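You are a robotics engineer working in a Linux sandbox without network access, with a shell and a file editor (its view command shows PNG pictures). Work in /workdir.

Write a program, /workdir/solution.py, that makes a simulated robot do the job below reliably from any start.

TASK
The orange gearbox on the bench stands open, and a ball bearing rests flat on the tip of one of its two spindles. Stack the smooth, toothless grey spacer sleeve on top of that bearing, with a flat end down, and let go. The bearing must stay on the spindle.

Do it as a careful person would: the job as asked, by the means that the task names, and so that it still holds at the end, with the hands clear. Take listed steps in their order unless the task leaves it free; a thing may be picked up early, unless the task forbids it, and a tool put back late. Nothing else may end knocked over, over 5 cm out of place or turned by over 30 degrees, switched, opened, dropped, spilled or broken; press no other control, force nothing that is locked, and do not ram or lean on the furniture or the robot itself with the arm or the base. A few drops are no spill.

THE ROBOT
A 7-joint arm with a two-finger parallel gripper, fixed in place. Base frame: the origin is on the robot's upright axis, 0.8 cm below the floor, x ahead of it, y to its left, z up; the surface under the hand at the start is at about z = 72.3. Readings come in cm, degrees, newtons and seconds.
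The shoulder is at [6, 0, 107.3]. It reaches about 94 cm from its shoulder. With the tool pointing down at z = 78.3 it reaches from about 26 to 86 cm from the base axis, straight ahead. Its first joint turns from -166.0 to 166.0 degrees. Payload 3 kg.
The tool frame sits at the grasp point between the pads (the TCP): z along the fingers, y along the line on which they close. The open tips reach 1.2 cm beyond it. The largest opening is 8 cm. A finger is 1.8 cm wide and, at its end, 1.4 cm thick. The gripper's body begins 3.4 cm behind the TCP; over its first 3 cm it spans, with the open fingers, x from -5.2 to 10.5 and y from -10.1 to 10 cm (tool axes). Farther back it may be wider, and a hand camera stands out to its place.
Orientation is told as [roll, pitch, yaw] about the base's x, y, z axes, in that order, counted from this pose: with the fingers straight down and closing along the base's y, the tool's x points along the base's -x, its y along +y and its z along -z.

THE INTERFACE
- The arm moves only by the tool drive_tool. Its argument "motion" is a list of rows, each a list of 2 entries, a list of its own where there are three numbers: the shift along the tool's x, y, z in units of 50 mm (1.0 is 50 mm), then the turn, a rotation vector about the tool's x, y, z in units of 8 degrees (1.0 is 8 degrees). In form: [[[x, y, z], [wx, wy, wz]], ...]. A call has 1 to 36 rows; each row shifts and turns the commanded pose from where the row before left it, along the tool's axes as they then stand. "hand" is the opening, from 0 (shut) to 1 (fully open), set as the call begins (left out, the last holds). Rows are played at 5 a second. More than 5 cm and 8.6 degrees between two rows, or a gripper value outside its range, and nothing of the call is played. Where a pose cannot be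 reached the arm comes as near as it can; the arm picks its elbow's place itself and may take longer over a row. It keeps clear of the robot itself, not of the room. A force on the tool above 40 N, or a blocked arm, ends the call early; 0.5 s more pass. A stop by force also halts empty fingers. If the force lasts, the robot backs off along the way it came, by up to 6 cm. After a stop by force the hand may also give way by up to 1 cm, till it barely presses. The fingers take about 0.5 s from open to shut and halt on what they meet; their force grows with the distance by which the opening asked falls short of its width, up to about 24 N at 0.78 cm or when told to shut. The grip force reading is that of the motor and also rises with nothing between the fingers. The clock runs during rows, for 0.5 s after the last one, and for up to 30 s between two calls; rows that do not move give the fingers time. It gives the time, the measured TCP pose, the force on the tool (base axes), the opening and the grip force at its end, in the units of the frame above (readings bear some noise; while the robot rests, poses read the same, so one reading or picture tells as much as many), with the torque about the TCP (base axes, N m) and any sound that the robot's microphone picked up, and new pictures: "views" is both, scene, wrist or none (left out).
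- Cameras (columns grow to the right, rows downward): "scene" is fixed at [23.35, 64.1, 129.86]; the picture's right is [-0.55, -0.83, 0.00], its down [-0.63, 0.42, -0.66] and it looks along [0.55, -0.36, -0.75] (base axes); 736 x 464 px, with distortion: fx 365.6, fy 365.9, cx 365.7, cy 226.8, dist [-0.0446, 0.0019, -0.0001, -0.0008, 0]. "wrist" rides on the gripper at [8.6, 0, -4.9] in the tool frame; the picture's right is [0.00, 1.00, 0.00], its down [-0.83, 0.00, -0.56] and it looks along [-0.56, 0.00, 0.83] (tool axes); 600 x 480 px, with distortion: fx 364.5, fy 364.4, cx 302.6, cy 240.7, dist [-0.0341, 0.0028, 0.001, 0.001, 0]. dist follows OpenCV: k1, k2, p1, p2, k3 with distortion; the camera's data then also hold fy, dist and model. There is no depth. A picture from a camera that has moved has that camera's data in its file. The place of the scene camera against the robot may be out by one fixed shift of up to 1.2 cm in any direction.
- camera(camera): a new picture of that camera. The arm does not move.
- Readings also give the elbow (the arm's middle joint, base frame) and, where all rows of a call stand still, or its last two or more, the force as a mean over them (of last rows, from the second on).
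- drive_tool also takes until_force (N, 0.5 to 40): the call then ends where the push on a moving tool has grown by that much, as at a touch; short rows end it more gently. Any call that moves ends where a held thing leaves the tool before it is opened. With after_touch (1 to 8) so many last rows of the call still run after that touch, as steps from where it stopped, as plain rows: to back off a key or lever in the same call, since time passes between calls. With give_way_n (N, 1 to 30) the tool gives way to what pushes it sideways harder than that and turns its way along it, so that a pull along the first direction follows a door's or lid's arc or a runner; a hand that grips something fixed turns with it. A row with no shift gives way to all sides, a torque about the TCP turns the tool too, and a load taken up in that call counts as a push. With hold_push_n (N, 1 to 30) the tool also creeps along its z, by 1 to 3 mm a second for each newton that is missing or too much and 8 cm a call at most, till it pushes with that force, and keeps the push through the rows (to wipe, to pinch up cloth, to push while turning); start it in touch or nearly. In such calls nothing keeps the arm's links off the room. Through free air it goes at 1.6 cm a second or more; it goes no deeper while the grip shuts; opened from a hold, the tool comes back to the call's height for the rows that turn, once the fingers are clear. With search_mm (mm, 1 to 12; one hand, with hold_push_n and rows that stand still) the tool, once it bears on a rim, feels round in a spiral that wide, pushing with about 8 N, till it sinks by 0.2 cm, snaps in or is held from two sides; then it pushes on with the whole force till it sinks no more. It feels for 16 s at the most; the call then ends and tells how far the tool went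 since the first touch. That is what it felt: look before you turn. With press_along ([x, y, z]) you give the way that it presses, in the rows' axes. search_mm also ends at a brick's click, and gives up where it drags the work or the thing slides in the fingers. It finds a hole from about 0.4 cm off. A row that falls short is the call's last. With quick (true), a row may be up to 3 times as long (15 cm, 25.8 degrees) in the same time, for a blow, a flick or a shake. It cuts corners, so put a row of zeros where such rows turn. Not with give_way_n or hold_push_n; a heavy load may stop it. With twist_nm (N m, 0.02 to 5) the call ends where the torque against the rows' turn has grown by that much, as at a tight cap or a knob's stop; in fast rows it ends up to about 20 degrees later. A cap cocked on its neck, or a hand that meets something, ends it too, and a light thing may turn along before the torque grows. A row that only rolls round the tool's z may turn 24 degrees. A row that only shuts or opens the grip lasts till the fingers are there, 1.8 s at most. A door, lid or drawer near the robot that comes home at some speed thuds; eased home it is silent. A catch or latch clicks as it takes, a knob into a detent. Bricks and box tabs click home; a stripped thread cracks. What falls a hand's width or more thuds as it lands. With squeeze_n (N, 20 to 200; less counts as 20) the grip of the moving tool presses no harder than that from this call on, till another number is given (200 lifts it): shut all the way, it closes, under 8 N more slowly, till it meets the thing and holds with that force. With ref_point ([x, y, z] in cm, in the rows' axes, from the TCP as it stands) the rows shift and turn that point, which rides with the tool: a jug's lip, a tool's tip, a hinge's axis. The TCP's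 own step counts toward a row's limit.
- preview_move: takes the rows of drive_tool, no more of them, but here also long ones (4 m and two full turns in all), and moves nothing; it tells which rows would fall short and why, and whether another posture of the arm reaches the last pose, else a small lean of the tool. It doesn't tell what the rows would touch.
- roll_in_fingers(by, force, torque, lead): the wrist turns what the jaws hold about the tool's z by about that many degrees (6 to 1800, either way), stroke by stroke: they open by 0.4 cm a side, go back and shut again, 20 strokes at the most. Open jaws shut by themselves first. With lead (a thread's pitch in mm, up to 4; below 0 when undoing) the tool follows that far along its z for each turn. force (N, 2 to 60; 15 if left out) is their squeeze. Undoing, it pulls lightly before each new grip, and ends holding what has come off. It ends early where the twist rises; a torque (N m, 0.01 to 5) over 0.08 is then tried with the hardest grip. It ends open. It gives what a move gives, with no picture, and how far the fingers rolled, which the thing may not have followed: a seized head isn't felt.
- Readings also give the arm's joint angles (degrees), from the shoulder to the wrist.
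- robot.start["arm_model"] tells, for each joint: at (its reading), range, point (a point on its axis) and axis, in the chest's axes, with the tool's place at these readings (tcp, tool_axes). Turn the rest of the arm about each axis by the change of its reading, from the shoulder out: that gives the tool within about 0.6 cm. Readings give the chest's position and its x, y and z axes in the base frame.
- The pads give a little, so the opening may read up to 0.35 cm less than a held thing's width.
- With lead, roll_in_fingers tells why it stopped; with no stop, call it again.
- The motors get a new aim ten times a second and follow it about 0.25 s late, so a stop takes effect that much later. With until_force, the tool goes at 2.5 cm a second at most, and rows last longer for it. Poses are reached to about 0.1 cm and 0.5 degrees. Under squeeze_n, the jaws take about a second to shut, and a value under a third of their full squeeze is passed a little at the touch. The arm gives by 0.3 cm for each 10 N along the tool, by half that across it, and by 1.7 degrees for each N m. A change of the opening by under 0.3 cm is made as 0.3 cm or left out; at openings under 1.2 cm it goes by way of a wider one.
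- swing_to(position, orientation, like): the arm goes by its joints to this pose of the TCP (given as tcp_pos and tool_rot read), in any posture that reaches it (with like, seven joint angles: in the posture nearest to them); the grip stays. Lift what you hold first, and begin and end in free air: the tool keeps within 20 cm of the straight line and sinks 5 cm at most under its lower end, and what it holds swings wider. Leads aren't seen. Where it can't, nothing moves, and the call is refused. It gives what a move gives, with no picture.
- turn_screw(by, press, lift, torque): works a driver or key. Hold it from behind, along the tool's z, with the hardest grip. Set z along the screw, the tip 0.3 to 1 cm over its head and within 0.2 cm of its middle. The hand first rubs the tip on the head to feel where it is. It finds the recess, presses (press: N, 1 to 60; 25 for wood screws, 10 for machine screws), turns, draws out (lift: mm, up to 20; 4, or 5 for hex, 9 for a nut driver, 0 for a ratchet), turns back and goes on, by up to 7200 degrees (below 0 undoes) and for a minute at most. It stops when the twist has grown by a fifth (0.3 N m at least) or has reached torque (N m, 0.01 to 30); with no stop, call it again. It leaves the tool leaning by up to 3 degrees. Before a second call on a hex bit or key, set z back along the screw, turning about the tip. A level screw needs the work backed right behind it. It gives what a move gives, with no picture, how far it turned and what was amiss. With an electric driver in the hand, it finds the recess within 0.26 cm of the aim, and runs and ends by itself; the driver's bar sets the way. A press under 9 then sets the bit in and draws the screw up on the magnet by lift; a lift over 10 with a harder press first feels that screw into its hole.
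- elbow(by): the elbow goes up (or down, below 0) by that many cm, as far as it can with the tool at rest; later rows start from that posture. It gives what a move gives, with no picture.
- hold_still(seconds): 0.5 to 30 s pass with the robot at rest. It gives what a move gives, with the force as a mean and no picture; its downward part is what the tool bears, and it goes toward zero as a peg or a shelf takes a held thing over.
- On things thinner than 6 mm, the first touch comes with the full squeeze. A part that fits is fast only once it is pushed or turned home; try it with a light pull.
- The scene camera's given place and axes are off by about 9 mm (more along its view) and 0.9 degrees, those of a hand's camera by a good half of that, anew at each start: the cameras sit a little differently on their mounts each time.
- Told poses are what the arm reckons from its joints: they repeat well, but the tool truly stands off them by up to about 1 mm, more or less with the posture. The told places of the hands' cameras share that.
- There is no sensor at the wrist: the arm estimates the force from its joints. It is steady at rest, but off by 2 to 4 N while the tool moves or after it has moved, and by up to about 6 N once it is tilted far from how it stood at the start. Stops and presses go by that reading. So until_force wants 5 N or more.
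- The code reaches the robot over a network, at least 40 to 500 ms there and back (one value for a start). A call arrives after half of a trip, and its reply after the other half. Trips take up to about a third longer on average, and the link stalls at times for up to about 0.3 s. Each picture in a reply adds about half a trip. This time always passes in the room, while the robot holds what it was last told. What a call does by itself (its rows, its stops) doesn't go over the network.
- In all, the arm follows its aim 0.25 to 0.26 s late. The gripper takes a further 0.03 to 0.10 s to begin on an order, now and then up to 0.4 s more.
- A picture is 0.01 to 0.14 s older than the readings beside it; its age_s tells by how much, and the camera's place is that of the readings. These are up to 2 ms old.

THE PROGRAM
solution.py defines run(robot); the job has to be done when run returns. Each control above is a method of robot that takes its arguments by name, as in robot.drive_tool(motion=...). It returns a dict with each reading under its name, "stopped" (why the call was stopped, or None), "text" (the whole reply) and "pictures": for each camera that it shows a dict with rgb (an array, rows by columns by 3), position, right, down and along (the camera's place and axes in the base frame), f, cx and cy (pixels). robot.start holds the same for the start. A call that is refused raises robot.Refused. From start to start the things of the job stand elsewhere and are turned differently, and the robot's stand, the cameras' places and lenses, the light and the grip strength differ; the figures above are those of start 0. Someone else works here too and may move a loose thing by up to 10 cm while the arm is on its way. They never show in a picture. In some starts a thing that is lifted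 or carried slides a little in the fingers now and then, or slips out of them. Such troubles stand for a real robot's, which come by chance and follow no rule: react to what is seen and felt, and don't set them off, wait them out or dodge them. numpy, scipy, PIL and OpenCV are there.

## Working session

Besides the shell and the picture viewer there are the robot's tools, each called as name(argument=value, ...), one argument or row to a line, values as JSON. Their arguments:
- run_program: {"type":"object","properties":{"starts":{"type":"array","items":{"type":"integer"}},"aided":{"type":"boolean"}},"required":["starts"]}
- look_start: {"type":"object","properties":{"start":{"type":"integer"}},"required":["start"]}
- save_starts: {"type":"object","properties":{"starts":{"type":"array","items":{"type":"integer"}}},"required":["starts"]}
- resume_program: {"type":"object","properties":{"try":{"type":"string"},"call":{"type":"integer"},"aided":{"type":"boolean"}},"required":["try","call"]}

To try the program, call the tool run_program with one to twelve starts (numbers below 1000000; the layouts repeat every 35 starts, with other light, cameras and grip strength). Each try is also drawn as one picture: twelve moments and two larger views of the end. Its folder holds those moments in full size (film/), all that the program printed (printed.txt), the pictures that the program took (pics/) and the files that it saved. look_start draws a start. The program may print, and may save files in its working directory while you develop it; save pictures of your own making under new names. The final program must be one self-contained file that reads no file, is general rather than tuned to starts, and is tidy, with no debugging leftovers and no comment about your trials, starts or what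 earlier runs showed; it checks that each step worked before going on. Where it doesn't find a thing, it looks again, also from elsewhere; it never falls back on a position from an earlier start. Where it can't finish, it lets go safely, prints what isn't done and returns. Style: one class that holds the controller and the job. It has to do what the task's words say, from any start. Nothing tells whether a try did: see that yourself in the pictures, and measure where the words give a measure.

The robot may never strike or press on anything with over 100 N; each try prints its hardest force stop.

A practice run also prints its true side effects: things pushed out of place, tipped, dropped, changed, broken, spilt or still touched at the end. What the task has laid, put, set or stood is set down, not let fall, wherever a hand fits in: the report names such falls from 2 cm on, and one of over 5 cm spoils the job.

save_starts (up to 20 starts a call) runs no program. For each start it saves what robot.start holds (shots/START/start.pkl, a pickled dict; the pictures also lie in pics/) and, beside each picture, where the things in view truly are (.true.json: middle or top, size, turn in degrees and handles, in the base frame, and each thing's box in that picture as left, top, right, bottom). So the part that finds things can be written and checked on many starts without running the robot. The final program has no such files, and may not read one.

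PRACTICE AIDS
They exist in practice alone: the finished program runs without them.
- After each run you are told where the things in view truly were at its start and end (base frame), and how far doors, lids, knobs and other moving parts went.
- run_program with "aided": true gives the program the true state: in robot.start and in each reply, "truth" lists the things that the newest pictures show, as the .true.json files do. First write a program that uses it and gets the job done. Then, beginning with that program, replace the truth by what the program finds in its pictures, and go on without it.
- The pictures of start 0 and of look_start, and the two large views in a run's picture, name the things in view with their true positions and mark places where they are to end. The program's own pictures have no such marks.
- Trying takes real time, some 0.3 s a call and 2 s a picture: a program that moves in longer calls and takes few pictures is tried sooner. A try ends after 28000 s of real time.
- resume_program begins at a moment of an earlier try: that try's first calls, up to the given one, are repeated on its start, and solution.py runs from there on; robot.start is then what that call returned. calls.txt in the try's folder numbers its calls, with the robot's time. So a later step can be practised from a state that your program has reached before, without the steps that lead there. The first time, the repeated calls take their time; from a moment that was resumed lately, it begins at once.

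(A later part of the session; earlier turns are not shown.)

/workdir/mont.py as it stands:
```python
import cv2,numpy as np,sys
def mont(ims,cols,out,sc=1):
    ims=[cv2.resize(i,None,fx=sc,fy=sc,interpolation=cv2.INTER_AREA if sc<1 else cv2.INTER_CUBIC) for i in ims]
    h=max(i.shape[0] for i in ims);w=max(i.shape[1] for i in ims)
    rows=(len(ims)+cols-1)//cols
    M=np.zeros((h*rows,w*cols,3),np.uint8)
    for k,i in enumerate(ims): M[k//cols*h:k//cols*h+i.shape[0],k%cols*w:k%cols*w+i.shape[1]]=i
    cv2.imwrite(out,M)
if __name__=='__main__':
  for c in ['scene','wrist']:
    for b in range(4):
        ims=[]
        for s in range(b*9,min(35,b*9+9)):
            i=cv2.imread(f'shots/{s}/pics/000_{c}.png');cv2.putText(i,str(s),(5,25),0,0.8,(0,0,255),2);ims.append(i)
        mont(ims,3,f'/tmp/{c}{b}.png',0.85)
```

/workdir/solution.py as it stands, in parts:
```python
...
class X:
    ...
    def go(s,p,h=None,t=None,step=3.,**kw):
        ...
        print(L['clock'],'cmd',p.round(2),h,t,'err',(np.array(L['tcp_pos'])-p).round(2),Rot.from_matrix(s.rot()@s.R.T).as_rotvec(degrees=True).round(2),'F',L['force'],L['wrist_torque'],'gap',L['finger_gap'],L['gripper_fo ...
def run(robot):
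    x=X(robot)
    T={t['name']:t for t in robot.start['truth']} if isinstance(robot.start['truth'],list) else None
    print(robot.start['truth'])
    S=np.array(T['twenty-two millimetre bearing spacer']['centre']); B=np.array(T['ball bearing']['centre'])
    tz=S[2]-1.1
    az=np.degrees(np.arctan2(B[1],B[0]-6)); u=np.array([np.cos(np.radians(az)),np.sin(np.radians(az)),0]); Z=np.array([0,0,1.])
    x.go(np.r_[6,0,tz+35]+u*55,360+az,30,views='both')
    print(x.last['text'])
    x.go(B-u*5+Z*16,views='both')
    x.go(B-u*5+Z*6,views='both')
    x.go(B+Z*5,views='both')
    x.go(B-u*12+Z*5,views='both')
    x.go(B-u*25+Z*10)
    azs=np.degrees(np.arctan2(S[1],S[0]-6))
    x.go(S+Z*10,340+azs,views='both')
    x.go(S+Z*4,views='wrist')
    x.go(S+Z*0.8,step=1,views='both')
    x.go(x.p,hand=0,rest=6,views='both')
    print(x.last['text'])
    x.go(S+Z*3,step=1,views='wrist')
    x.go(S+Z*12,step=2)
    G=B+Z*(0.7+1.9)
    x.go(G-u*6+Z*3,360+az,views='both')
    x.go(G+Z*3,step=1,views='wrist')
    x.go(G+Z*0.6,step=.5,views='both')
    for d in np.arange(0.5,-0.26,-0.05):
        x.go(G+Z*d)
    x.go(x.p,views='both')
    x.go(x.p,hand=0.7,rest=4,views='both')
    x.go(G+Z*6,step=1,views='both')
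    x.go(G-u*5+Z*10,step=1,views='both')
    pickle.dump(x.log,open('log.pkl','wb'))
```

```bash
cd /workdir; ls runs/003_start0 runs/003_start0/pics | tr '\n' ' '; sed 's/383.87[0-9]*//' runs/003_start0/printed.txt | head -48 | tail -47 | cut -c1-230
```

```text
runs/003_start0: calls.txt film film.png log.pkl pics printed.txt solution.py  runs/003_start0/pics: 000_scene.json 000_scene.png 000_wrist.json 000_wrist.png 001_scene.json 001_scene.png 001_wrist.json 001_wrist.png 002_scene.json 002_scene.png 002_wrist.json 002_wrist.png 003_scene.json 003_scene.png 003_wrist.json 003_wrist.png 004_scene.json 004_scene.png 004_wrist.json 004_wrist.png 005_scene.json 005_scene.png 005_wrist.json 005_wrist.png 007_scene.json 007_scene.png 007_wrist.json 007_wrist.png 008_wrist.json 008_wrist.png 009_scene.json 009_scene.png 009_wrist.json 009_wrist.png 010_scene.json 010_scene.png 010_wrist.json 010_wrist.png 011_wrist.json 011_wrist.png 013_scene.json 013_scene.png 013_wrist.json 013_wrist.png 014_wrist.json 014_wrist.png 015_scene.json 015_scene.png 015_wrist.json 015_wrist.png 035_scene.json 035_scene.png 035_wrist.json 035_wrist.png 036_scene.json 036_scene.png 036_wrist.json 036_wrist.png 037_scene.json 037_scene.png 037_wrist.json 037_wrist.png 038_scene.json 038_scene.png 038_wrist.json 038_wrist.png 7.0 cmd [ 56.29  22.26 107.3 ]  30 err [ 0.02 -0.06  0.04] [ 0.32 -0.08 -0.12] F [1.0, 0.5, 0.4] [-0.03, 0.25, 0.0] gap 8.01 0.1 [51.3, -11.2, -28.2, 140.9, -13.0, 19.2, -170.5] None
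clock: 7.0
tcp_pos: [56.31, 22.2, 107.34]
tool_rot: [-0.3, 30.2, -156.4]
force: [1.0, 0.5, 0.4]
mean force: [1.28, 0.07, -0.1]
wrist_torque: [-0.03, 0.25, 0.0]
finger_gap: 8.01
gripper_force: 0.1
joint angles: [51.3, -11.2, -28.2, 140.9, -13.0, 19.2, -170.5]
elbow: [9.69, -1.7, 139.68]
joints allow a turn about the tool's z of: [340.0, -70.0]
chest position: [0.0, 0.01, 107.3]
chest axes: [[1.0, 0.0, 0.0], [0.0, 1.0, 0.0], [0.0, 0.0, 1.0]]
9.7 cmd [73.73 29.98 95.1 ]  30 err [-0.01  0.    0.02] [ 0.   -0.22 -0.02] F [0.4, -0.2, -1.8] [0.09, 0.11, 0.09] gap 8.01 0.0 [38.2, 31.9, -14.4, 104.0, 20.6, 15.6, -194.4] None
11.6 cmd [73.73 29.98 85.1 ]  30 err [-0.03 -0.02  0.01] [ 0.   -0.22  0.08] F [1.6, -1.5, 0.9] [0.23, 0.31, 0.14] gap 8.01 0.1 [28.0, 42.0, -3.3, 102.9, 11.0, 5.1, -188.5] None
13.2 cmd [78.3 32.  84.1]  30 err [0.01 0.03 0.04] [-0.04 -0.13  0.08] F [-1.5, 0.0, 0.4] [-0.07, 0.12, 0.08] gap 8.01 0.0 [27.7, 50.5, -3.8, 88.4, 9.2, 11.2, -186.4] None
15.3 cmd [67.33 27.14 84.1 ]  30 err [-0.04 -0.01  0.03] [ 0.   -0.22  0.08] F [1.3, -1.1, -0.9] [0.15, 0.21, 0.22] gap 8.01 0.1 [25.2, 34.8, -0.2, 119.1, 7.4, -4.2, -186.4] None
17.4 cmd [55.44 21.88 89.1 ]  30 err [-0.02  0.03  0.04] [ 0.   -0.22 -0.02] F [1.0, -0.3, -0.1] [0.13, 0.3, 0.19] gap 8.01 0.1 [23.2, 13.6, 1.6, 146.9, 4.4, -10.7, -183.8] None
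20.6 cmd [39.5 49.9 83.4] 396.12485215025964 30 err [-0.05  0.02  0.05] [ 0.01  0.13 -0.27] F [2.7, 1.2, 0.2] [-0.21, 0.33, 0.07] gap 8.01 0.1 [87.1, 32.8, -23.1, 130.0, 34.3, -7.1, -180.7] None
22.1 cmd [39.5 49.9 77.4] 396.12485215025964 30 err [-0.06  0.04  0.04] [ 0.01  0.13 -0.27] F [1.4, 0.8, -0.7] [-0.02, 0.08, 0.14] gap 8.01 0.0 [77.8, 40.7, -13.6, 126.7, 31.1, -13.9, -178.4] None
24.0 cmd [39.5 49.9 74.2] 396.12485215025964 30 err [-0.03  0.    0.02] [ 0.01  0.13 -0.27] F [0.7, -0.2, -1.1] [-0.03, 0.1, 0.07] gap 8.01 0.0 [74.8, 45.5, -10.8, 124.4, 29.0, -16.8, -176.7] None
26.6 cmd [39.5 49.9 74.2] 396.12485215025964 30 err [-0.05  0.02  0.02] [-0.06  0.08 -0.22] F [0.8, 0.0, -1.5] [-0.04, 0.09, 0.08] gap 4.16 24.1 [74.9, 45.5, -10.9, 124.3, 29.0, -16.8, -176.7] None
clock: 26.6
tcp_pos: [39.45, 49.92, 74.22]
tool_rot: [0.0, 29.9, -144.1]
force: [0.8, 0.0, -1.5]
mean force: [0.86, -0.19, -1.43]
wrist_torque: [-0.04, 0.09, 0.08]
finger_gap: 4.16
gripper_force: 24.1
joint angles: [74.9, 45.5, -10.9, 124.3, 29.0, -16.8, -176.7]
elbow: [14.8, 26.81, 123.7]
joints allow a turn about the tool's z of: [350.0, -150.0]
chest position: [0.0, 0.01, 107.3]
chest axes: [[1.0, 0.0, 0.0], [0.0, 1.0, 0.0], [0.0, 0.0, 1.0]]
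28.3 cmd [39.5 49.9 76.4] 396.12485215025964 30 err [0.01 0.01 0.05] [-0.06  0.08 -0.32] F [1.4, 1.4, -2.8] [-0.09, 0.14, -0.03] gap 4.16 23.6 [76.9, 42.1, -13.0, 126.1, 29.2, -14.8, -176.7] None
30.5 cmd [39.5 49.9 85.4] 396.12485215025964 30 err [-0.01 -0.02  0.08] [-0.06  0.08 -0.32] F [1.4, 0.5, -2.1] [0.04, 0.39, 0.13] gap 4.16 24.0 [91.3, 30.5, -27.8, 131.0, 33.6, -4.6, -179.9] None
34.3 cmd [72.81 29.57 84.7 ]  30 err [-0.01 -0.01  0.02] [0.28 0.01 0.08] F [1.2, -1.0, -2.5] [0.05, 0.18, 0.25] gap 4.16 23.8 [28.0, 41.2, -2.9, 105.1, 14.1, 3.8, -191.3] None
36.6 cmd [78.3 32.  84.7]  30 err [ 0.02 -0.01  0.05] [0.28 0.01 0.08] F [1.7, -0.5, -2.4] [0.05, 0.26, 0.09] gap 4.16 24.0 [28.2, 49.8, -4.3, 88.6, 11.5, 11.8, -188.2] None
38.7 cmd [78.3 32.  82.3]  30 err [-0.01 -0.04  0.03] [0.28 0.01 0.08] F [1.7, 0.0, -1.3] [0.08, 0.43, 0.07] gap 4.16 24.1 [27.6, 52.6, -3.5, 87.4, 11.1, 10.1, -188.1] None
40.0 cmd [78.3 32.  82.2]  30 err [ 0.01 -0.04  0.03] [0.28 0.01 0.08] F [0.5, -0.4, -1.9] [0.1, 0.28, 0.12] gap 4.16 24.0 [27.5, 52.8, -3.5, 87.2, 11.0, 10.1, -188.1] None
41.2 cmd [78.3  32.   82.15]  30 err [ 0.01 -0.04  0.08] [0.28 0.01 0.08] F [0.5, -0.4, -2.0] [0.1, 0.28, 0.12] gap 4.16 23.7 [27.5, 52.8, -3.5, 87.2, 11.0, 10.1, -188.1] None
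42.5 cmd [78.3 32.  82.1]  30 err [ 0.03 -0.02  0.06] [0.28 0.01 0.08] F [1.0, -0.3, -1.7] [0.06, 0.27, 0.11] gap 4.16 24.2 [27.5, 52.9, -3.5, 87.2, 11.0, 10.1, -188.0] None
43.7 cmd [78.3  32.   82.05]  30 err [ 0.04 -0.02  0.04] [0.28 0.01 0.08] F [1.1, -0.7, -1.4] [0.05, 0.27, 0.11] gap 4.16 24.0 [27.5, 53.0, -3.5, 87.1, 11.0, 10.0, -188.0] None
44.9 cmd [78.3 32.  82. ]  30 err [ 0.04 -0.02  0.09] [0.28 0.01 0.08] F [1.1, -0.7, -1.4] [0.04, 0.26, 0.11] gap 4.16 23.6 [27.5, 53.0, -3.5, 87.1, 11.0, 10.0, -188.0] None
46.1 cmd [78.3  32.   81.95]  30 err [ 0.04 -0.01  0.09] [0.28 0.01 0.08] F [1.2, -0.5, -1.6] [0.07, 0.27, 0.16] gap 4.16 24.1 [27.5, 53.1, -3.5, 87.0, 11.0, 10.0, -188.0] None
```

```bash
cd /workdir; python3 -c "
from mont import *
import glob
f=sorted(glob.glob('runs/003_start0/pics/*wrist.png'))
ims=[cv2.imread(x) for x in f]
for i,x in zip(ims,f): cv2.putText(i,x[-13:-10],(5,25),0,0.8,(0,0,255),2)
print(len(f))
mont(ims[:9],3,'/tmp/a.png');mont(ims[9:],3,'/tmp/b.png')
"
```

```text
18
```

View /tmp/a.png

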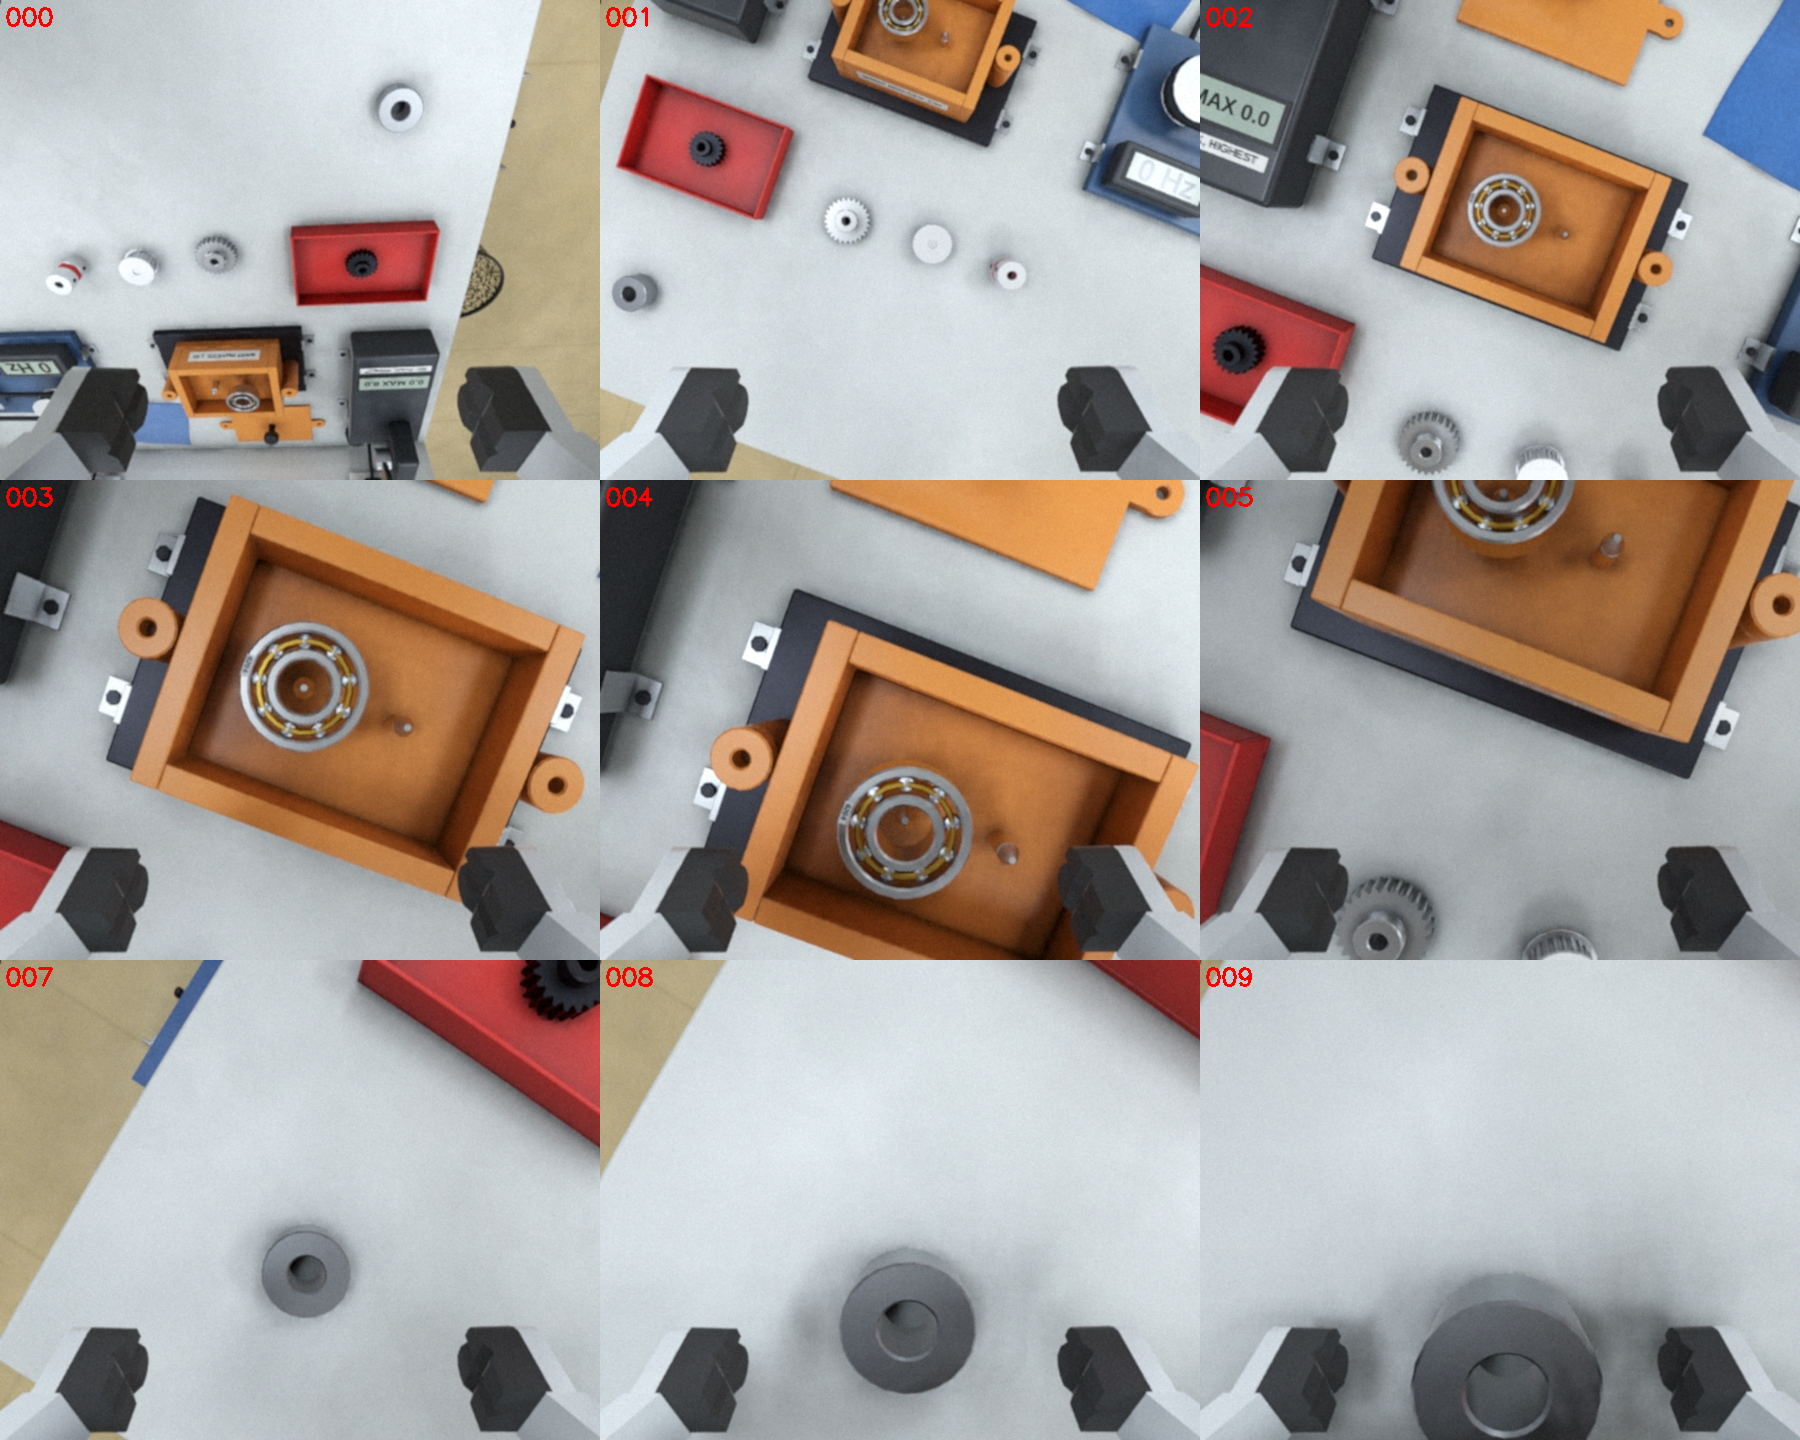

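View /tmp/b.png

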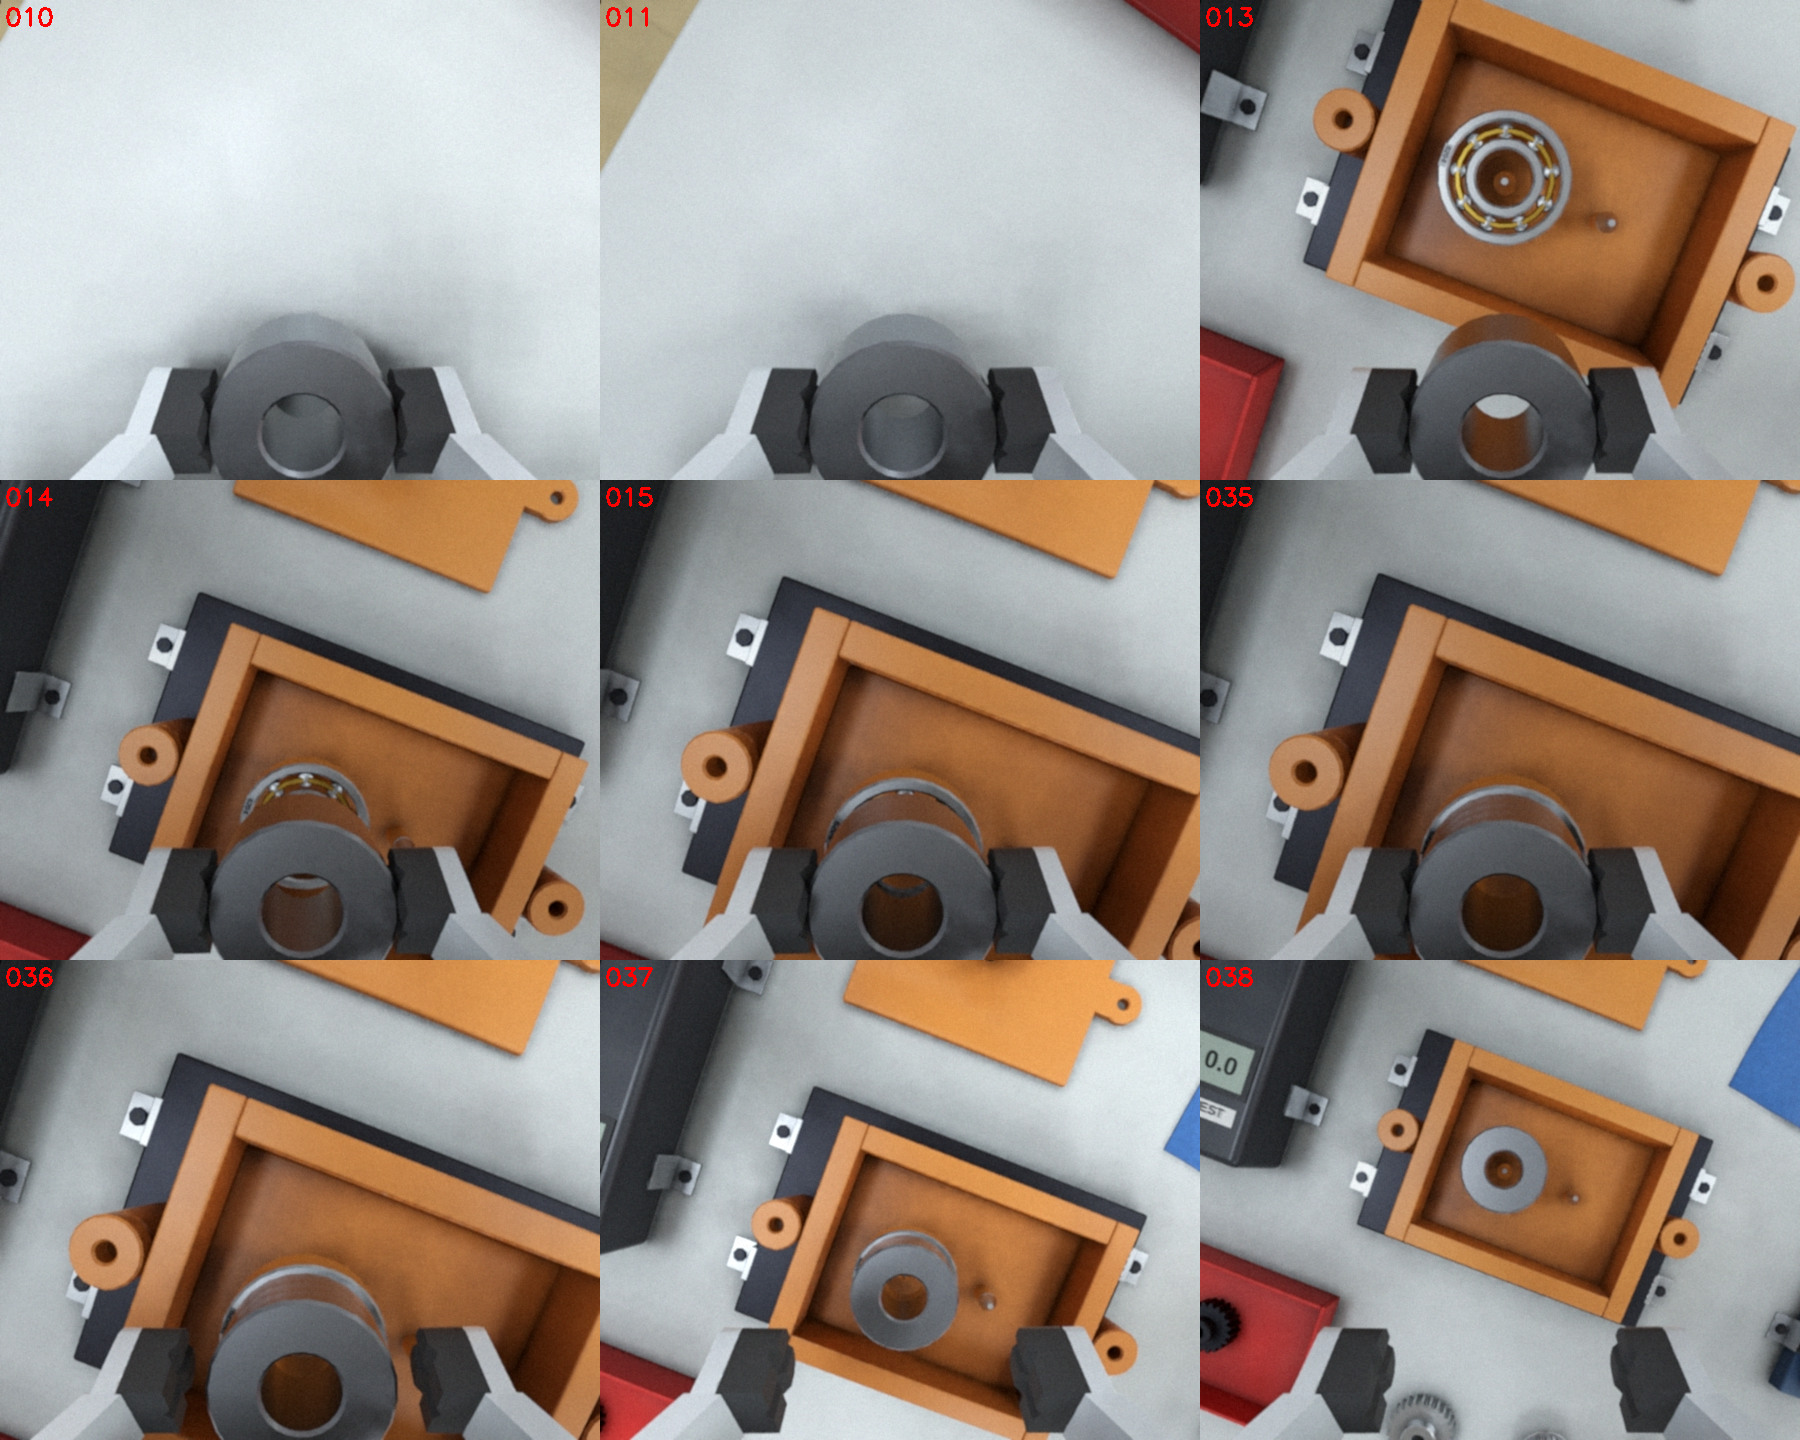

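```bash
cd /workdir; cp solution.py explore1.py; python3 - <<'E'
s=open('explore1.py').read()
s=s[:s.index('def run(robot)')]
open('xbase.py','w').write(s)
s+='''
def run(robot):
    x=X(robot)
    tr=lambda L:{t['name']:t for t in L['truth']}
    T=tr(robot.start)
    S=np.array(T['twenty-two millimetre bearing spacer']['centre']); B=np.array(T['ball bearing']['centre'])
    tz=S[2]-1.1
    for m in ([[[0,0,1],[0,0,0]]],[[[0,0,1],[0,0,0]],[[-12,0,1],[0,0,0]]],[[[6,-7,4],[0,0,0]]],[[[0,0,0],[0,0,20]]]):
        print(robot.preview_move(motion=m))
    az=np.degrees(np.arctan2(B[1],B[0]-6)); u=np.array([np.cos(np.radians(az)),np.sin(np.radians(az)),0]); Z=np.array([0,0,1.])
    azs=np.degrees(np.arctan2(S[1],S[0]-6))
    x.go(S+Z*15,300+azs,30)
    x.go(S+Z*0.8,step=1.5)
    x.go(x.p,hand=0,rest=6)
    x.go(S+Z*12,step=2)
    G=B+Z*(0.7+1.9)
    x.go(G-u*6+Z*3,360+az)
    for off in [.15,.25,.35,.45,.6,.8,1.0,1.3]:
        P=G+np.array([-off,0,0])
        x.go(P+Z*2,step=1)
        x.go(P+Z*0.4,step=1)
        x.go(P-Z*0.2,step=.05)
        x.go(x.p,hand=0.7,rest=20,views='wrist')
        T=tr(x.last); print(off,[(t['centre'],t['tilt']) for n,t in T.items() if 'bearing' in n])
        if 'ball bearing' not in T or T['ball bearing']['tilt']>3 or T['ball bearing']['centre'][2]<B[2]-.3: break
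        x.go(P)
        x.go(x.p,hand=0,rest=6)
        x.go(P+Z*2,step=1)
    x.go(G+Z*6,step=1,views='both')
    x.go(G-u*5+Z*10,step=1,views='both')
    x.go(S+Z*15)
    x.go(S+Z*1)
    x.go(S-Z*0.5,step=.05,until_force=5); print(x.last['text'])
    x.go(x.p+Z*3)
    pickle.dump(x.log,open('log.pkl','wb'))
'''
open('solution.py','w').write(s)
E
```

```text
(no output)
```

run_program(
  starts=[35],
  aided=true,
)

```text
start 35: the program ran to its end; ended at 180 s after 71 calls; force stops 0; side effects: none; picture: runs/004_start35/film.png
truly, at the start (base frame, cm): twenty-two millimetre bearing spacer middle [39.5, 49.9, 72.2], turned -179.0 degrees; ball bearing middle [78.3, 32.0, 77.9], turned -177.0 degrees; new spur gear middle [57.4, 29.9, 72.1], turned -177.0 degrees; twenty-four-tooth timing pulley middle [58.9, 20.0, 72.1], turned -177.0 degrees; shaft coupling middle [59.3, 11.0, 73.1], turned -177.0 degrees; reducer pinion middle [58.6, 48.0, 72.4], turned -177.0 degrees; parts tray middle [58.6, 48.0, 72.3], turned -87.0 degrees
truly, at the end (base frame, cm): twenty-two millimetre bearing spacer middle [32.3, 51.6, 72.2], turned -178.0 degrees; ball bearing middle [78.3, 32.0, 77.9], turned -177.0 degrees; reducer pinion middle [58.6, 48.0, 72.4], turned -177.0 degrees; parts tray middle [58.6, 48.0, 72.3], turned -87.0 degrees; sockets drawer middle [43.1, 28.7, 59.5], slid to 0.0 (shut 0.0, open 33.6); new spur gear middle [57.4, 29.9, 72.1], turned -177.0 degrees; fingers drawer middle [43.1, 28.7, 48.0], slid to 0.0 (shut 0.0, open 33.6); twenty-four-tooth timing pulley middle [58.9, 20.0, 72.1], turned -177.0 degrees; shaft coupling middle [59.3, 11.0, 73.1], turned -177.0 degrees
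truly, parts that move: sockets drawer slides from 0 (shut) to 336 (open) mm: 0 at the start, 0 to 0 on the way, 0 at the end; click wrench turns from 0 (shut) to 32 (open) degrees: -0 at the start, -0 to -0 on the way, -0 at the end; fingers drawer slides from 0 (shut) to 336 (open) mm: 0 at the start, 0 to 0 on the way, 0 at the end; click wrench setting dial turns from 0 (shut) to 120 (open) degrees: 0 at the start, 0 to 0 on the way, 0 at the end; belt pluck button slides from 0 (shut) to 4 (open) mm: -0 at the start, -0 to -0 on the way, -0 at the end
None
1.3 [([32.3, 51.6, 72.2], 0), ([78.3, 32.0, 77.9], 0)]
157.5 cmd [77.  32.  80.5] 383.8741945338565 30 err [0.12 0.07 0.15] [-0.    0.    0.23] F [1.9, 2.4, 0.5] [-0.23, 0.21, 0.02] gap 5.64 0.1 [3.2, 57.2, 22.3, 85.2, -52.6, 15.1, -144.9] None
160.1 cmd [77.  32.  80.5] 383.8741945338565 30 err [0.12 0.07 0.14] [-0.    0.    0.23] F [1.7, 2.2, 0.5] [-0.22, 0.2, 0.03] gap 0.0 21.5 [3.2, 57.2, 22.3, 85.2, -52.6, 15.1, -144.9] None
161.6 cmd [77.  32.  82.5] 383.8741945338565 30 err [0.16 0.12 0.18] [-0.    0.    0.23] F [-0.9, 2.3, 0.7] [-0.11, -0.02, -0.17] gap 0.0 20.9 [2.1, 55.0, 23.9, 86.5, -51.7, 16.5, -145.8] None
163.8 cmd [78.3 32.  86.5] 383.8741945338565 30 err [0.23 0.1  0.21] [-0.    0.    0.23] F [0.5, 3.5, -0.6] [-0.24, 0.05, -0.23] gap 0.0 20.9 [-0.2, 53.0, 27.8, 85.1, -48.6, 21.0, -150.2] None
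166.6 cmd [73.73 29.98 90.5 ] 383.8741945338565 30 err [0.21 0.08 0.17] [-0.    0.    0.23] F [1.4, 3.4, 0.9] [-0.29, 0.16, -0.28] gap 0.0 20.9 [-4.8, 41.2, 29.5, 100.1, -49.1, 17.8, -147.0] None
170.8 cmd [39.5 49.9 87.2] 383.8741945338565 30 err [0.12 0.   0.22] [-0.    0.    0.23] F [1.9, 0.7, -0.2] [0.0, 0.14, -0.03] gap 0.0 20.8 [35.7, 23.3, 18.7, 124.5, -75.8, 21.0, -83.3] None
173.0 cmd [39.5 49.9 73.2] 383.8741945338565 30 err [0.12 0.04 0.18] [-0.    0.    0.23] F [1.3, -0.3, 2.5] [-0.11, 0.25, 0.04] gap 0.0 21.2 [41.4, 43.2, 12.2, 113.1, -101.2, 20.5, -59.0] None
178.4 cmd [39.5 49.9 71.7] 383.8741945338565 30 err [0.13 0.07 0.91] [-0.    0.    0.23] F [1.8, 2.0, 3.4] [-0.3, 0.52, -0.12] gap 0.0 21.1 [41.6, 44.4, 12.1, 112.3, -102.2, 20.6, -58.0] stopped in row 24: the force on the tool changed by as much as was asked; the commanded pose now lies on the row's line, as far along as the tool got
clock: 178.4
tcp_pos: [39.63, 49.97, 72.61]
tool_rot: [0.0, 30.0, -155.9]
force: [1.8, 2.0, 3.4]
wrist_torque: [-0.3, 0.52, -0.12]
finger_gap: 0.0
gripper_force: 21.1
joint angles: [41.6, 44.4, 12.1, 112.3, -102.2, 20.6, -58.0]
elbow: [25.71, 19.81, 124.19]
joints allow a turn about the tool's z of: [180.0, -150.0]
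chest position: [-0.01, -0.02, 107.31]
chest axes: [[1.0, 0.0, 0.0], [0.0, 1.0, 0.0], [0.0, 0.0, 1.0]]
stopped in row 24: the force on the tool changed by as much as was asked; the commanded pose now lies on the row's line, as far along as the tool got
179.8 cmd [39.5 49.9 74.7] 383.8741945338565 30 err [0.13 0.03 0.87] [0.08 0.04 0.28] F [0.2, 1.4, 1.2] [-0.17, 0.06, -0.3] gap 0.0 21.3 [40.9, 40.0, 12.7, 115.2, -97.9, 20.3, -62.0] None
```

```bash
cd /workdir; head -10 runs/004_start35/printed.txt | cut -c1-900; python3 - <<'E'
s=open('solution.py').read()
s=s.replace("x.go(S+Z*15,300+azs,30)","x.go(S+Z*15,300+azs,30,views='both'); S=np.array(tr(x.last)['twenty-two millimetre bearing spacer']['centre']); print(S); x.go(S+Z*6,views='both'); S=np.array(tr(x.last)['twenty-two millimetre bearing spacer']['centre']); print(S);x.go(S+Z*6)")
s=s.replace("        print(robot.preview_move(motion=m))","        pass")
s=s[:s.index("    x.go(S+Z*15)\n")]+"    pickle.dump(x.log,open('log.pkl','wb'))\n"
open('solution.py','w').write(s)
E
```

```text
{'stopped': None, 'text': 'every row is in reach', 'every row is in reach': '', 'truth': [{'name': 'twenty-two millimetre bearing spacer', 'centre': [39.5, 49.9, 72.2], 'size': [4.2, 4.1, 2.2], 'yaw': -179.0, 'tilt': 0, 'foot_top_z': [71.1, 73.3]}, {'name': 'ball bearing', 'centre': [78.3, 32.0, 77.9], 'size': [4.7, 4.6, 1.4], 'yaw': -177.0, 'tilt': 0, 'foot_top_z': [77.2, 78.6]}, {'name': 'new spur gear', 'centre': [57.4, 29.9, 72.1], 'size': [5.2, 5.2, 2.0], 'yaw': -177.0, 'tilt': 0, 'foot_top_z': [71.1, 73.1]}, {'name': 'twenty-four-tooth timing pulley', 'centre': [58.9, 20.0, 72.1], 'size': [4.4, 4.3, 2.0], 'yaw': -177.0, 'tilt': 0, 'foot_top_z': [71.1, 73.1]}, {'name': 'shaft coupling', 'centre': [59.3, 11.0, 73.1], 'size': [3.2, 3.1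, 4.0], 'yaw': -177.0, 'tilt': 0, 'foot_top_z': [71.1, 75.1]}, {'name': 'reducer pinion', 'centre': [58.6, 48.0, 72.4], 'size': [4.0, 4.0, 2.0], 'yaw': 
{'stopped': None, 'text': 'would fall short: row 2 (row 2: the arm is stretched; short by 22.0 cm and 0.0 degrees; no clear posture reaches the last pose from here)', 'would fall short': 'row 2 (row 2: the arm is stretched; short by 22.0 cm and 0.0 degrees; no clear posture reaches the last pose from here)', 'truth': [{'name': 'twenty-two millimetre bearing spacer', 'centre': [39.5, 49.9, 72.2], 'size': [4.2, 4.1, 2.2], 'yaw': -179.0, 'tilt': 0, 'foot_top_z': [71.1, 73.3]}, {'name': 'ball bearing', 'centre': [78.3, 32.0, 77.9], 'size': [4.7, 4.6, 1.4], 'yaw': -177.0, 'tilt': 0, 'foot_top_z': [77.2, 78.6]}, {'name': 'new spur gear', 'centre': [57.4, 29.9, 72.1], 'size': [5.2, 5.2, 2.0], 'yaw': -177.0, 'tilt': 0, 'foot_top_z': [71.1, 73.1]}, {'name': 'twenty-four-tooth timing pulley', 'centre': [58.9, 20.0, 72.1], 'size': [4.4, 4.3, 2.0], 'yaw': -177.0, 'tilt': 0, 'foot_top_z': [71.1, 73.1
{'stopped': None, 'text': "would fall short: row 1 (row 1: the arm would meet the robot's body; short by 26.0 cm and 0.0 degrees; no clear posture reaches the last pose from here)", 'would fall short': "row 1 (row 1: the arm would meet the robot's body; short by 26.0 cm and 0.0 degrees; no clear posture reaches the last pose from here)", 'truth': [{'name': 'twenty-two millimetre bearing spacer', 'centre': [39.5, 49.9, 72.2], 'size': [4.2, 4.1, 2.2], 'yaw': -179.0, 'tilt': 0, 'foot_top_z': [71.1, 73.3]}, {'name': 'ball bearing', 'centre': [78.3, 32.0, 77.9], 'size': [4.7, 4.6, 1.4], 'yaw': -177.0, 'tilt': 0, 'foot_top_z': [77.2, 78.6]}, {'name': 'new spur gear', 'centre': [57.4, 29.9, 72.1], 'size': [5.2, 5.2, 2.0], 'yaw': -177.0, 'tilt':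 0, 'foot_top_z': [71.1, 73.1]}, {'name': 'twenty-four-tooth timing pulley', 'centre': [58.9, 20.0, 72.1], 'size': [4.4, 4.3, 2.0], 'yaw': -177.0, 'tilt'
{'stopped': None, 'text': 'would fall short: row 1 (row 1: joint 2, 7 at its end (1 is at the shoulder); short by 0.1 cm and 20.0 degrees; another posture of the arm reaches the last pose)', 'would fall short': 'row 1 (row 1: joint 2, 7 at its end (1 is at the shoulder); short by 0.1 cm and 20.0 degrees; another posture of the arm reaches the last pose)', 'truth': [{'name': 'twenty-two millimetre bearing spacer', 'centre': [39.5, 49.9, 72.2], 'size': [4.2, 4.1, 2.2], 'yaw': -179.0, 'tilt': 0, 'foot_top_z': [71.1, 73.3]}, {'name': 'ball bearing', 'centre': [78.3, 32.0, 77.9], 'size': [4.7, 4.6, 1.4], 'yaw': -177.0, 'tilt': 0, 'foot_top_z': [77.2, 78.6]}, {'name': 'new spur gear', 'centre': [57.4, 29.9, 72.1], 'size': [5.2, 5.2, 2.0], 'yaw': -177.0, 'tilt': 0, 'foot_top_z': [71.1, 73.1]}, {'name': 'twenty-four-tooth timing pulley', 'centre': [58.9, 20.0, 72.1], 'size': [4.4, 4.3, 2.0], 'ya
7.3 cmd [39.5 49.9 87.2] 356.12485215025964 30 err [-0.02 -0.03 -0.05] [ 0.02  0.3  -0.02] F [1.3, 0.6, 1.2] [0.05, 0.2, -0.23] gap 7.99 0.0 [50.1, 23.7, 9.5, 120.8, -58.4, 35.7, -68.9] None
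10.5 cmd [39.5 49.9 73. ] 356.12485215025964 30 err [ 0.01  0.   -0.05] [ 0.02  0.3  -0.02] F [1.6, 3.0, 2.4] [-0.26, 0.33, -0.1] gap 7.99 0.2 [54.4, 42.9, 3.5, 112.1, -73.1, 29.4, -52.5] None
13.0 cmd [39.5 49.9 73. ] 356.12485215025964 30 err [ 0.01  0.   -0.04] [ 0.02  0.3  -0.02] F [1.6, 3.1, 2.4] [-0.27, 0.33, -0.11] gap 0.0 19.7 [54.4, 42.9, 3.6, 112.1, -73.1, 29.4, -52.5] None
15.4 cmd [39.5 49.9 84.2] 356.12485215025964 30 err [-0.02  0.01 -0.04] [ 0.02  0.3  -0.02] F [1.2, 4.1, 1.7] [-0.33, 0.4, -0.39] gap 0.0 19.5 [50.3, 27.6, 9.0, 119.6, -62.3, 34.4, -65.0] None
19.3 cmd [72.81 29.57 83.5 ] 383.8741945338565 30 err [-0.   -0.01 -0.1 ] [-0.    0.    0.23] F [1.3, 1.6, 0.8] [-0.11, 0.2, -0.1] gap 0.0 20.0 [1.7, 46.3, 19.9, 99.7, -55.2, 10.0, -139.6] None
21.8 cmd [78.15 32.   82.5 ] 383.8741945338565 30 err [-0.06  0.02 -0.04] [-0.    0.    0.23] F [0.2, 2.2, 0.9] [-0.21, 0.02, -0.31] gap 0.0 20.3 [2.1, 56.6, 24.2, 84.1, -50.6, 17.2, -147.8] None
```

run_program(
  starts=[35],
  aided=true,
)

```text
start 35: the program ran to its end; ended at 167 s after 65 calls; force stops 0; side effects: none; picture: runs/005_start35/film.png
truly, at the start (base frame, cm): twenty-two millimetre bearing spacer middle [39.5, 49.9, 72.2], turned -179.0 degrees; ball bearing middle [78.3, 32.0, 77.9], turned -177.0 degrees; new spur gear middle [57.4, 29.9, 72.1], turned -177.0 degrees; twenty-four-tooth timing pulley middle [58.9, 20.0, 72.1], turned -177.0 degrees; shaft coupling middle [59.3, 11.0, 73.1], turned -177.0 degrees; reducer pinion middle [58.6, 48.0, 72.4], turned -177.0 degrees; parts tray middle [58.6, 48.0, 72.3], turned -87.0 degrees
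truly, at the end (base frame, cm): twenty-two millimetre bearing spacer middle [46.9, 47.5, 72.2], turned -174.0 degrees; reducer pinion middle [58.6, 48.0, 72.4], turned -177.0 degrees; parts tray middle [58.6, 48.0, 72.3], turned -87.0 degrees; new spur gear middle [57.4, 29.9, 72.1], turned -177.0 degrees; click wrench middle [82.8, 52.6, 94.5], turned to -0.0 degrees (shut 0.0, open 32.0); twenty-four-tooth timing pulley middle [58.9, 20.0, 72.1], turned -177.0 degrees; click wrench setting dial middle [83.9, 50.9, 92.7], turned to 0.0 degrees (shut 0.0, open 120.0); sockets drawer middle [43.1, 28.7, 59.5], slid to 0.0 (shut 0.0, open 33.6)
truly, parts that move: click wrench turns from 0 (shut) to 32 (open) degrees: -0 at the start, -0 to -0 on the way, -0 at the end; fingers drawer slides from 0 (shut) to 336 (open) mm: 0 at the start, 0 to 0 on the way, 0 at the end; click wrench setting dial turns from 0 (shut) to 120 (open) degrees: 0 at the start, 0 to 0 on the way, 0 at the end; sockets drawer slides from 0 (shut) to 336 (open) mm: 0 at the start, 0 to 0 on the way, 0 at the end
7.5, 72.2], 0), ([78.3, 32.0, 77.9], 0)]
139.6 cmd [77.3 32.  80.5] 383.8741945338565 30 err [-21.12  13.83   0.55] [ -0.     0.   -15.47] F [1.3, 3.1, 3.0] [-0.33, 0.26, -0.15] gap 5.56 0.1 [35.8, 39.8, 5.5, 106.2, -68.4, 19.7, -86.4] None
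142.0 cmd [77.3 32.  80.5] 383.8741945338565 30 err [-21.12  13.83   0.55] [  0.08   0.02 -15.32] F [1.3, 3.1, 3.0] [-0.32, 0.26, -0.15] gap 0.0 14.9 [35.8, 39.8, 5.5, 106.2, -68.4, 19.7, -86.4] None
143.6 cmd [77.3 32.  82.5] 383.8741945338565 30 err [-21.2   13.82   0.57] [  0.08   0.02 -15.32] F [2.8, 1.8, 0.6] [-0.21, 0.24, -0.21] gap 0.0 14.4 [34.8, 37.1, 6.9, 107.7, -66.3, 20.8, -88.9] None
144.9 cmd [77.  32.  82.5] 383.8741945338565 30 err [-21.14  13.89   0.56] [  0.08   0.02 -15.42] F [1.1, 1.8, 0.0] [0.02, 0.09, -0.25] gap 0.0 14.6 [35.0, 37.0, 6.8, 107.9, -66.4, 20.8, -88.5] None
146.5 cmd [77.  32.  80.9] 383.8741945338565 30 err [-21.17  13.88   0.56] [  0.08   0.02 -15.32] F [0.3, 3.6, 2.8] [-0.39, 0.24, -0.22] gap 0.0 14.5 [35.8, 39.0, 5.8, 106.9, -68.3, 19.9, -86.3] None
150.2 cmd [77.  32.  80.3] 383.8741945338565 30 err [-21.17  13.89   0.61] [  0.08   0.02 -15.32] F [1.4, 2.7, 1.2] [-0.24, 0.3, -0.18] gap 0.0 14.6 [36.1, 39.7, 5.4, 106.5, -68.9, 19.7, -85.7] None
155.6 cmd [77.  32.  80.3] 383.8741945338565 30 err [-21.17  13.89   0.61] [  0.08   0.02 -15.32] F [1.4, 2.7, 1.3] [-0.23, 0.29, -0.18] gap 5.56 0.1 [36.1, 39.7, 5.4, 106.5, -68.9, 19.7, -85.7] None
1.3 [([46.9, 47.5, 72.2], 0), ([78.3, 32.0, 77.9], 0)]
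157.1 cmd [77.  32.  80.5] 383.8741945338565 30 err [-21.16  13.91   0.55] [  0.08   0.02 -15.42] F [2.2, 2.8, 1.3] [-0.22, 0.47, -0.11] gap 5.56 0.1 [36.0, 39.5, 5.5, 106.6, -68.7, 19.7, -85.8] None
159.6 cmd [77.  32.  80.5] 383.8741945338565 30 err [-21.16  13.91   0.55] [  0.08   0.02 -15.32] F [2.2, 2.7, 1.2] [-0.22, 0.46, -0.1] gap 0.0 21.0 [36.0, 39.5, 5.5, 106.6, -68.7, 19.7, -85.8] None
161.2 cmd [77.  32.  82.5] 383.8741945338565 30 err [-21.2   13.88   0.56] [  0.08   0.02 -15.32] F [-0.7, 1.0, -0.4] [-0.09, -0.07, -0.23] gap 0.0 20.5 [34.9, 36.9, 6.9, 108.0, -66.5, 20.8, -88.4] None
163.4 cmd [78.3 32.  86.5] 383.8741945338565 30 err [-21.14  13.58   0.58] [  0.08   0.02 -15.32] F [0.6, 2.1, 0.8] [-0.06, 0.11, -0.33] gap 0.0 20.3 [31.6, 33.1, 10.1, 108.7, -61.0, 23.1, -95.6] None
166.2 cmd [73.73 29.98 90.5 ] 383.8741945338565 30 err [-21.53  14.83   0.54] [  0.08   0.02 -15.32] F [2.4, 1.9, 1.4] [-0.18, 0.42, 0.06] gap 0.0 20.8 [32.0, 23.1, 12.3, 118.3, -59.4, 24.4, -94.1] None
```

```bash
cd /workdir; head -12 runs/005_start35/printed.txt | cut -c1-400; head -12 runs/005_start35/calls.txt | cut -c1-200
```

```text
6.2 cmd [39.5 49.9 87.2] 356.12485215025964 30 err [-0.02  0.   -0.04] [ 0.   -0.    0.18] F [0.9, 1.2, 1.2] [-0.11, 0.1, -0.24] gap 7.99 0.0 [50.4, 23.7, 9.3, 120.8, -58.9, 35.8, -68.6] None
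[39.5 49.9 72.2]
8.3 cmd [39.5 49.9 78.2] 356.12485215025964 30 err [-0.03 -0.02 -0.08] [ 0.   -0.    0.18] F [-0.7, 2.0, 2.4] [-0.18, 0.17, -0.07] gap 7.99 0.0 [53.0, 35.5, 5.5, 116.3, -69.0, 31.4, -57.6] None
[33.7 56.6 72.2]
10.3 cmd [33.7 56.6 78.2] 356.12485215025964 30 err [ 0.   -0.03 -0.02] [-0.   -0.    0.08] F [0.9, 2.8, 1.1] [-0.26, 0.26, -0.26] gap 7.99 0.0 [58.3, 39.7, 10.0, 108.5, -63.2, 39.1, -57.5] None
12.2 cmd [33.7 56.6 73. ] 356.12485215025964 30 err [ 0.   -0.02 -0.04] [ 0.   -0.    0.18] F [1.2, 3.9, 1.4] [-0.32, 0.16, -0.21] gap 7.99 0.1 [59.8, 46.7, 7.9, 104.7, -66.9, 36.9, -53.4] None
14.6 cmd [33.7 56.6 73. ] 356.12485215025964 30 err [-0.01 -0.03 -0.04] [ 0.   -0.    0.18] F [1.2, 4.3, 1.3] [-0.32, 0.16, -0.24] gap 4.19 26.6 [59.8, 46.7, 7.9, 104.8, -66.9, 36.9, -53.4] None
16.9 cmd [33.7 56.6 84.2] 356.12485215025964 30 err [-0.05 -0.01 -0.06] [-0.09  0.01  0.03] F [0.7, 2.3, -0.2] [-0.18, 0.24, -0.18] gap 4.19 27.0 [56.2, 32.4, 13.0, 111.5, -58.5, 42.3, -62.9] None
19.2 cmd [72.81 29.57 83.5 ] 383.8741945338565 30 err [-21.81  15.03   0.35] [  0.08   0.02 -15.42] F [1.0, 0.8, 1.6] [-0.04, 0.18, -0.04] gap 0.0 20.8 [38.5, 30.7, 4.9, 116.8, -70.5, 19.7, -81.2] stopped in row 8: the held thing left the tool; the commanded pose is now the measured one
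21.7 cmd [78.15 32.   82.5 ] 383.8741945338565 30 err [-21.39  13.55   0.33] [  0.08   0.02 -15.42] F [-0.6, 1.6, 1.1] [-0.1, -0.07, -0.09] gap 0.0 21.0 [34.8, 37.8, 6.2, 107.0, -65.7, 20.2, -89.7] None
23.3 cmd [78.15 32.   80.9 ] 383.8741945338565 30 err [-21.35  13.56   0.31] [  0.08   0.02 -15.42] F [1.1, 2.9, 3.1] [-0.44, 0.25, -0.09] gap 0.0 20.9 [35.6, 39.8, 5.1, 105.9, -67.5, 19.4, -87.7] None
27.1 cmd [78.15 32.   80.3 ] 383.8741945338565 30 err [-21.36  13.6    0.42] [  0.08   0.02 -15.42] F [0.5, 2.6, 2.2] [-0.31, 0.26, -0.19] gap 0.0 21.3 [35.9, 40.5, 4.8, 105.5, -68.0, 19.1, -87.0] None
1 6.2 s drive_tool
2 8.3 s drive_tool
3 10.3 s drive_tool
4 12.2 s drive_tool
5 14.6 s drive_tool
6 16.9 s drive_tool
7 19.2 s drive_tool
8 21.7 s drive_tool
9 23.3 s drive_tool
10 27.1 s drive_tool
11 32.4 s drive_tool
12 33.9 s drive_tool
```

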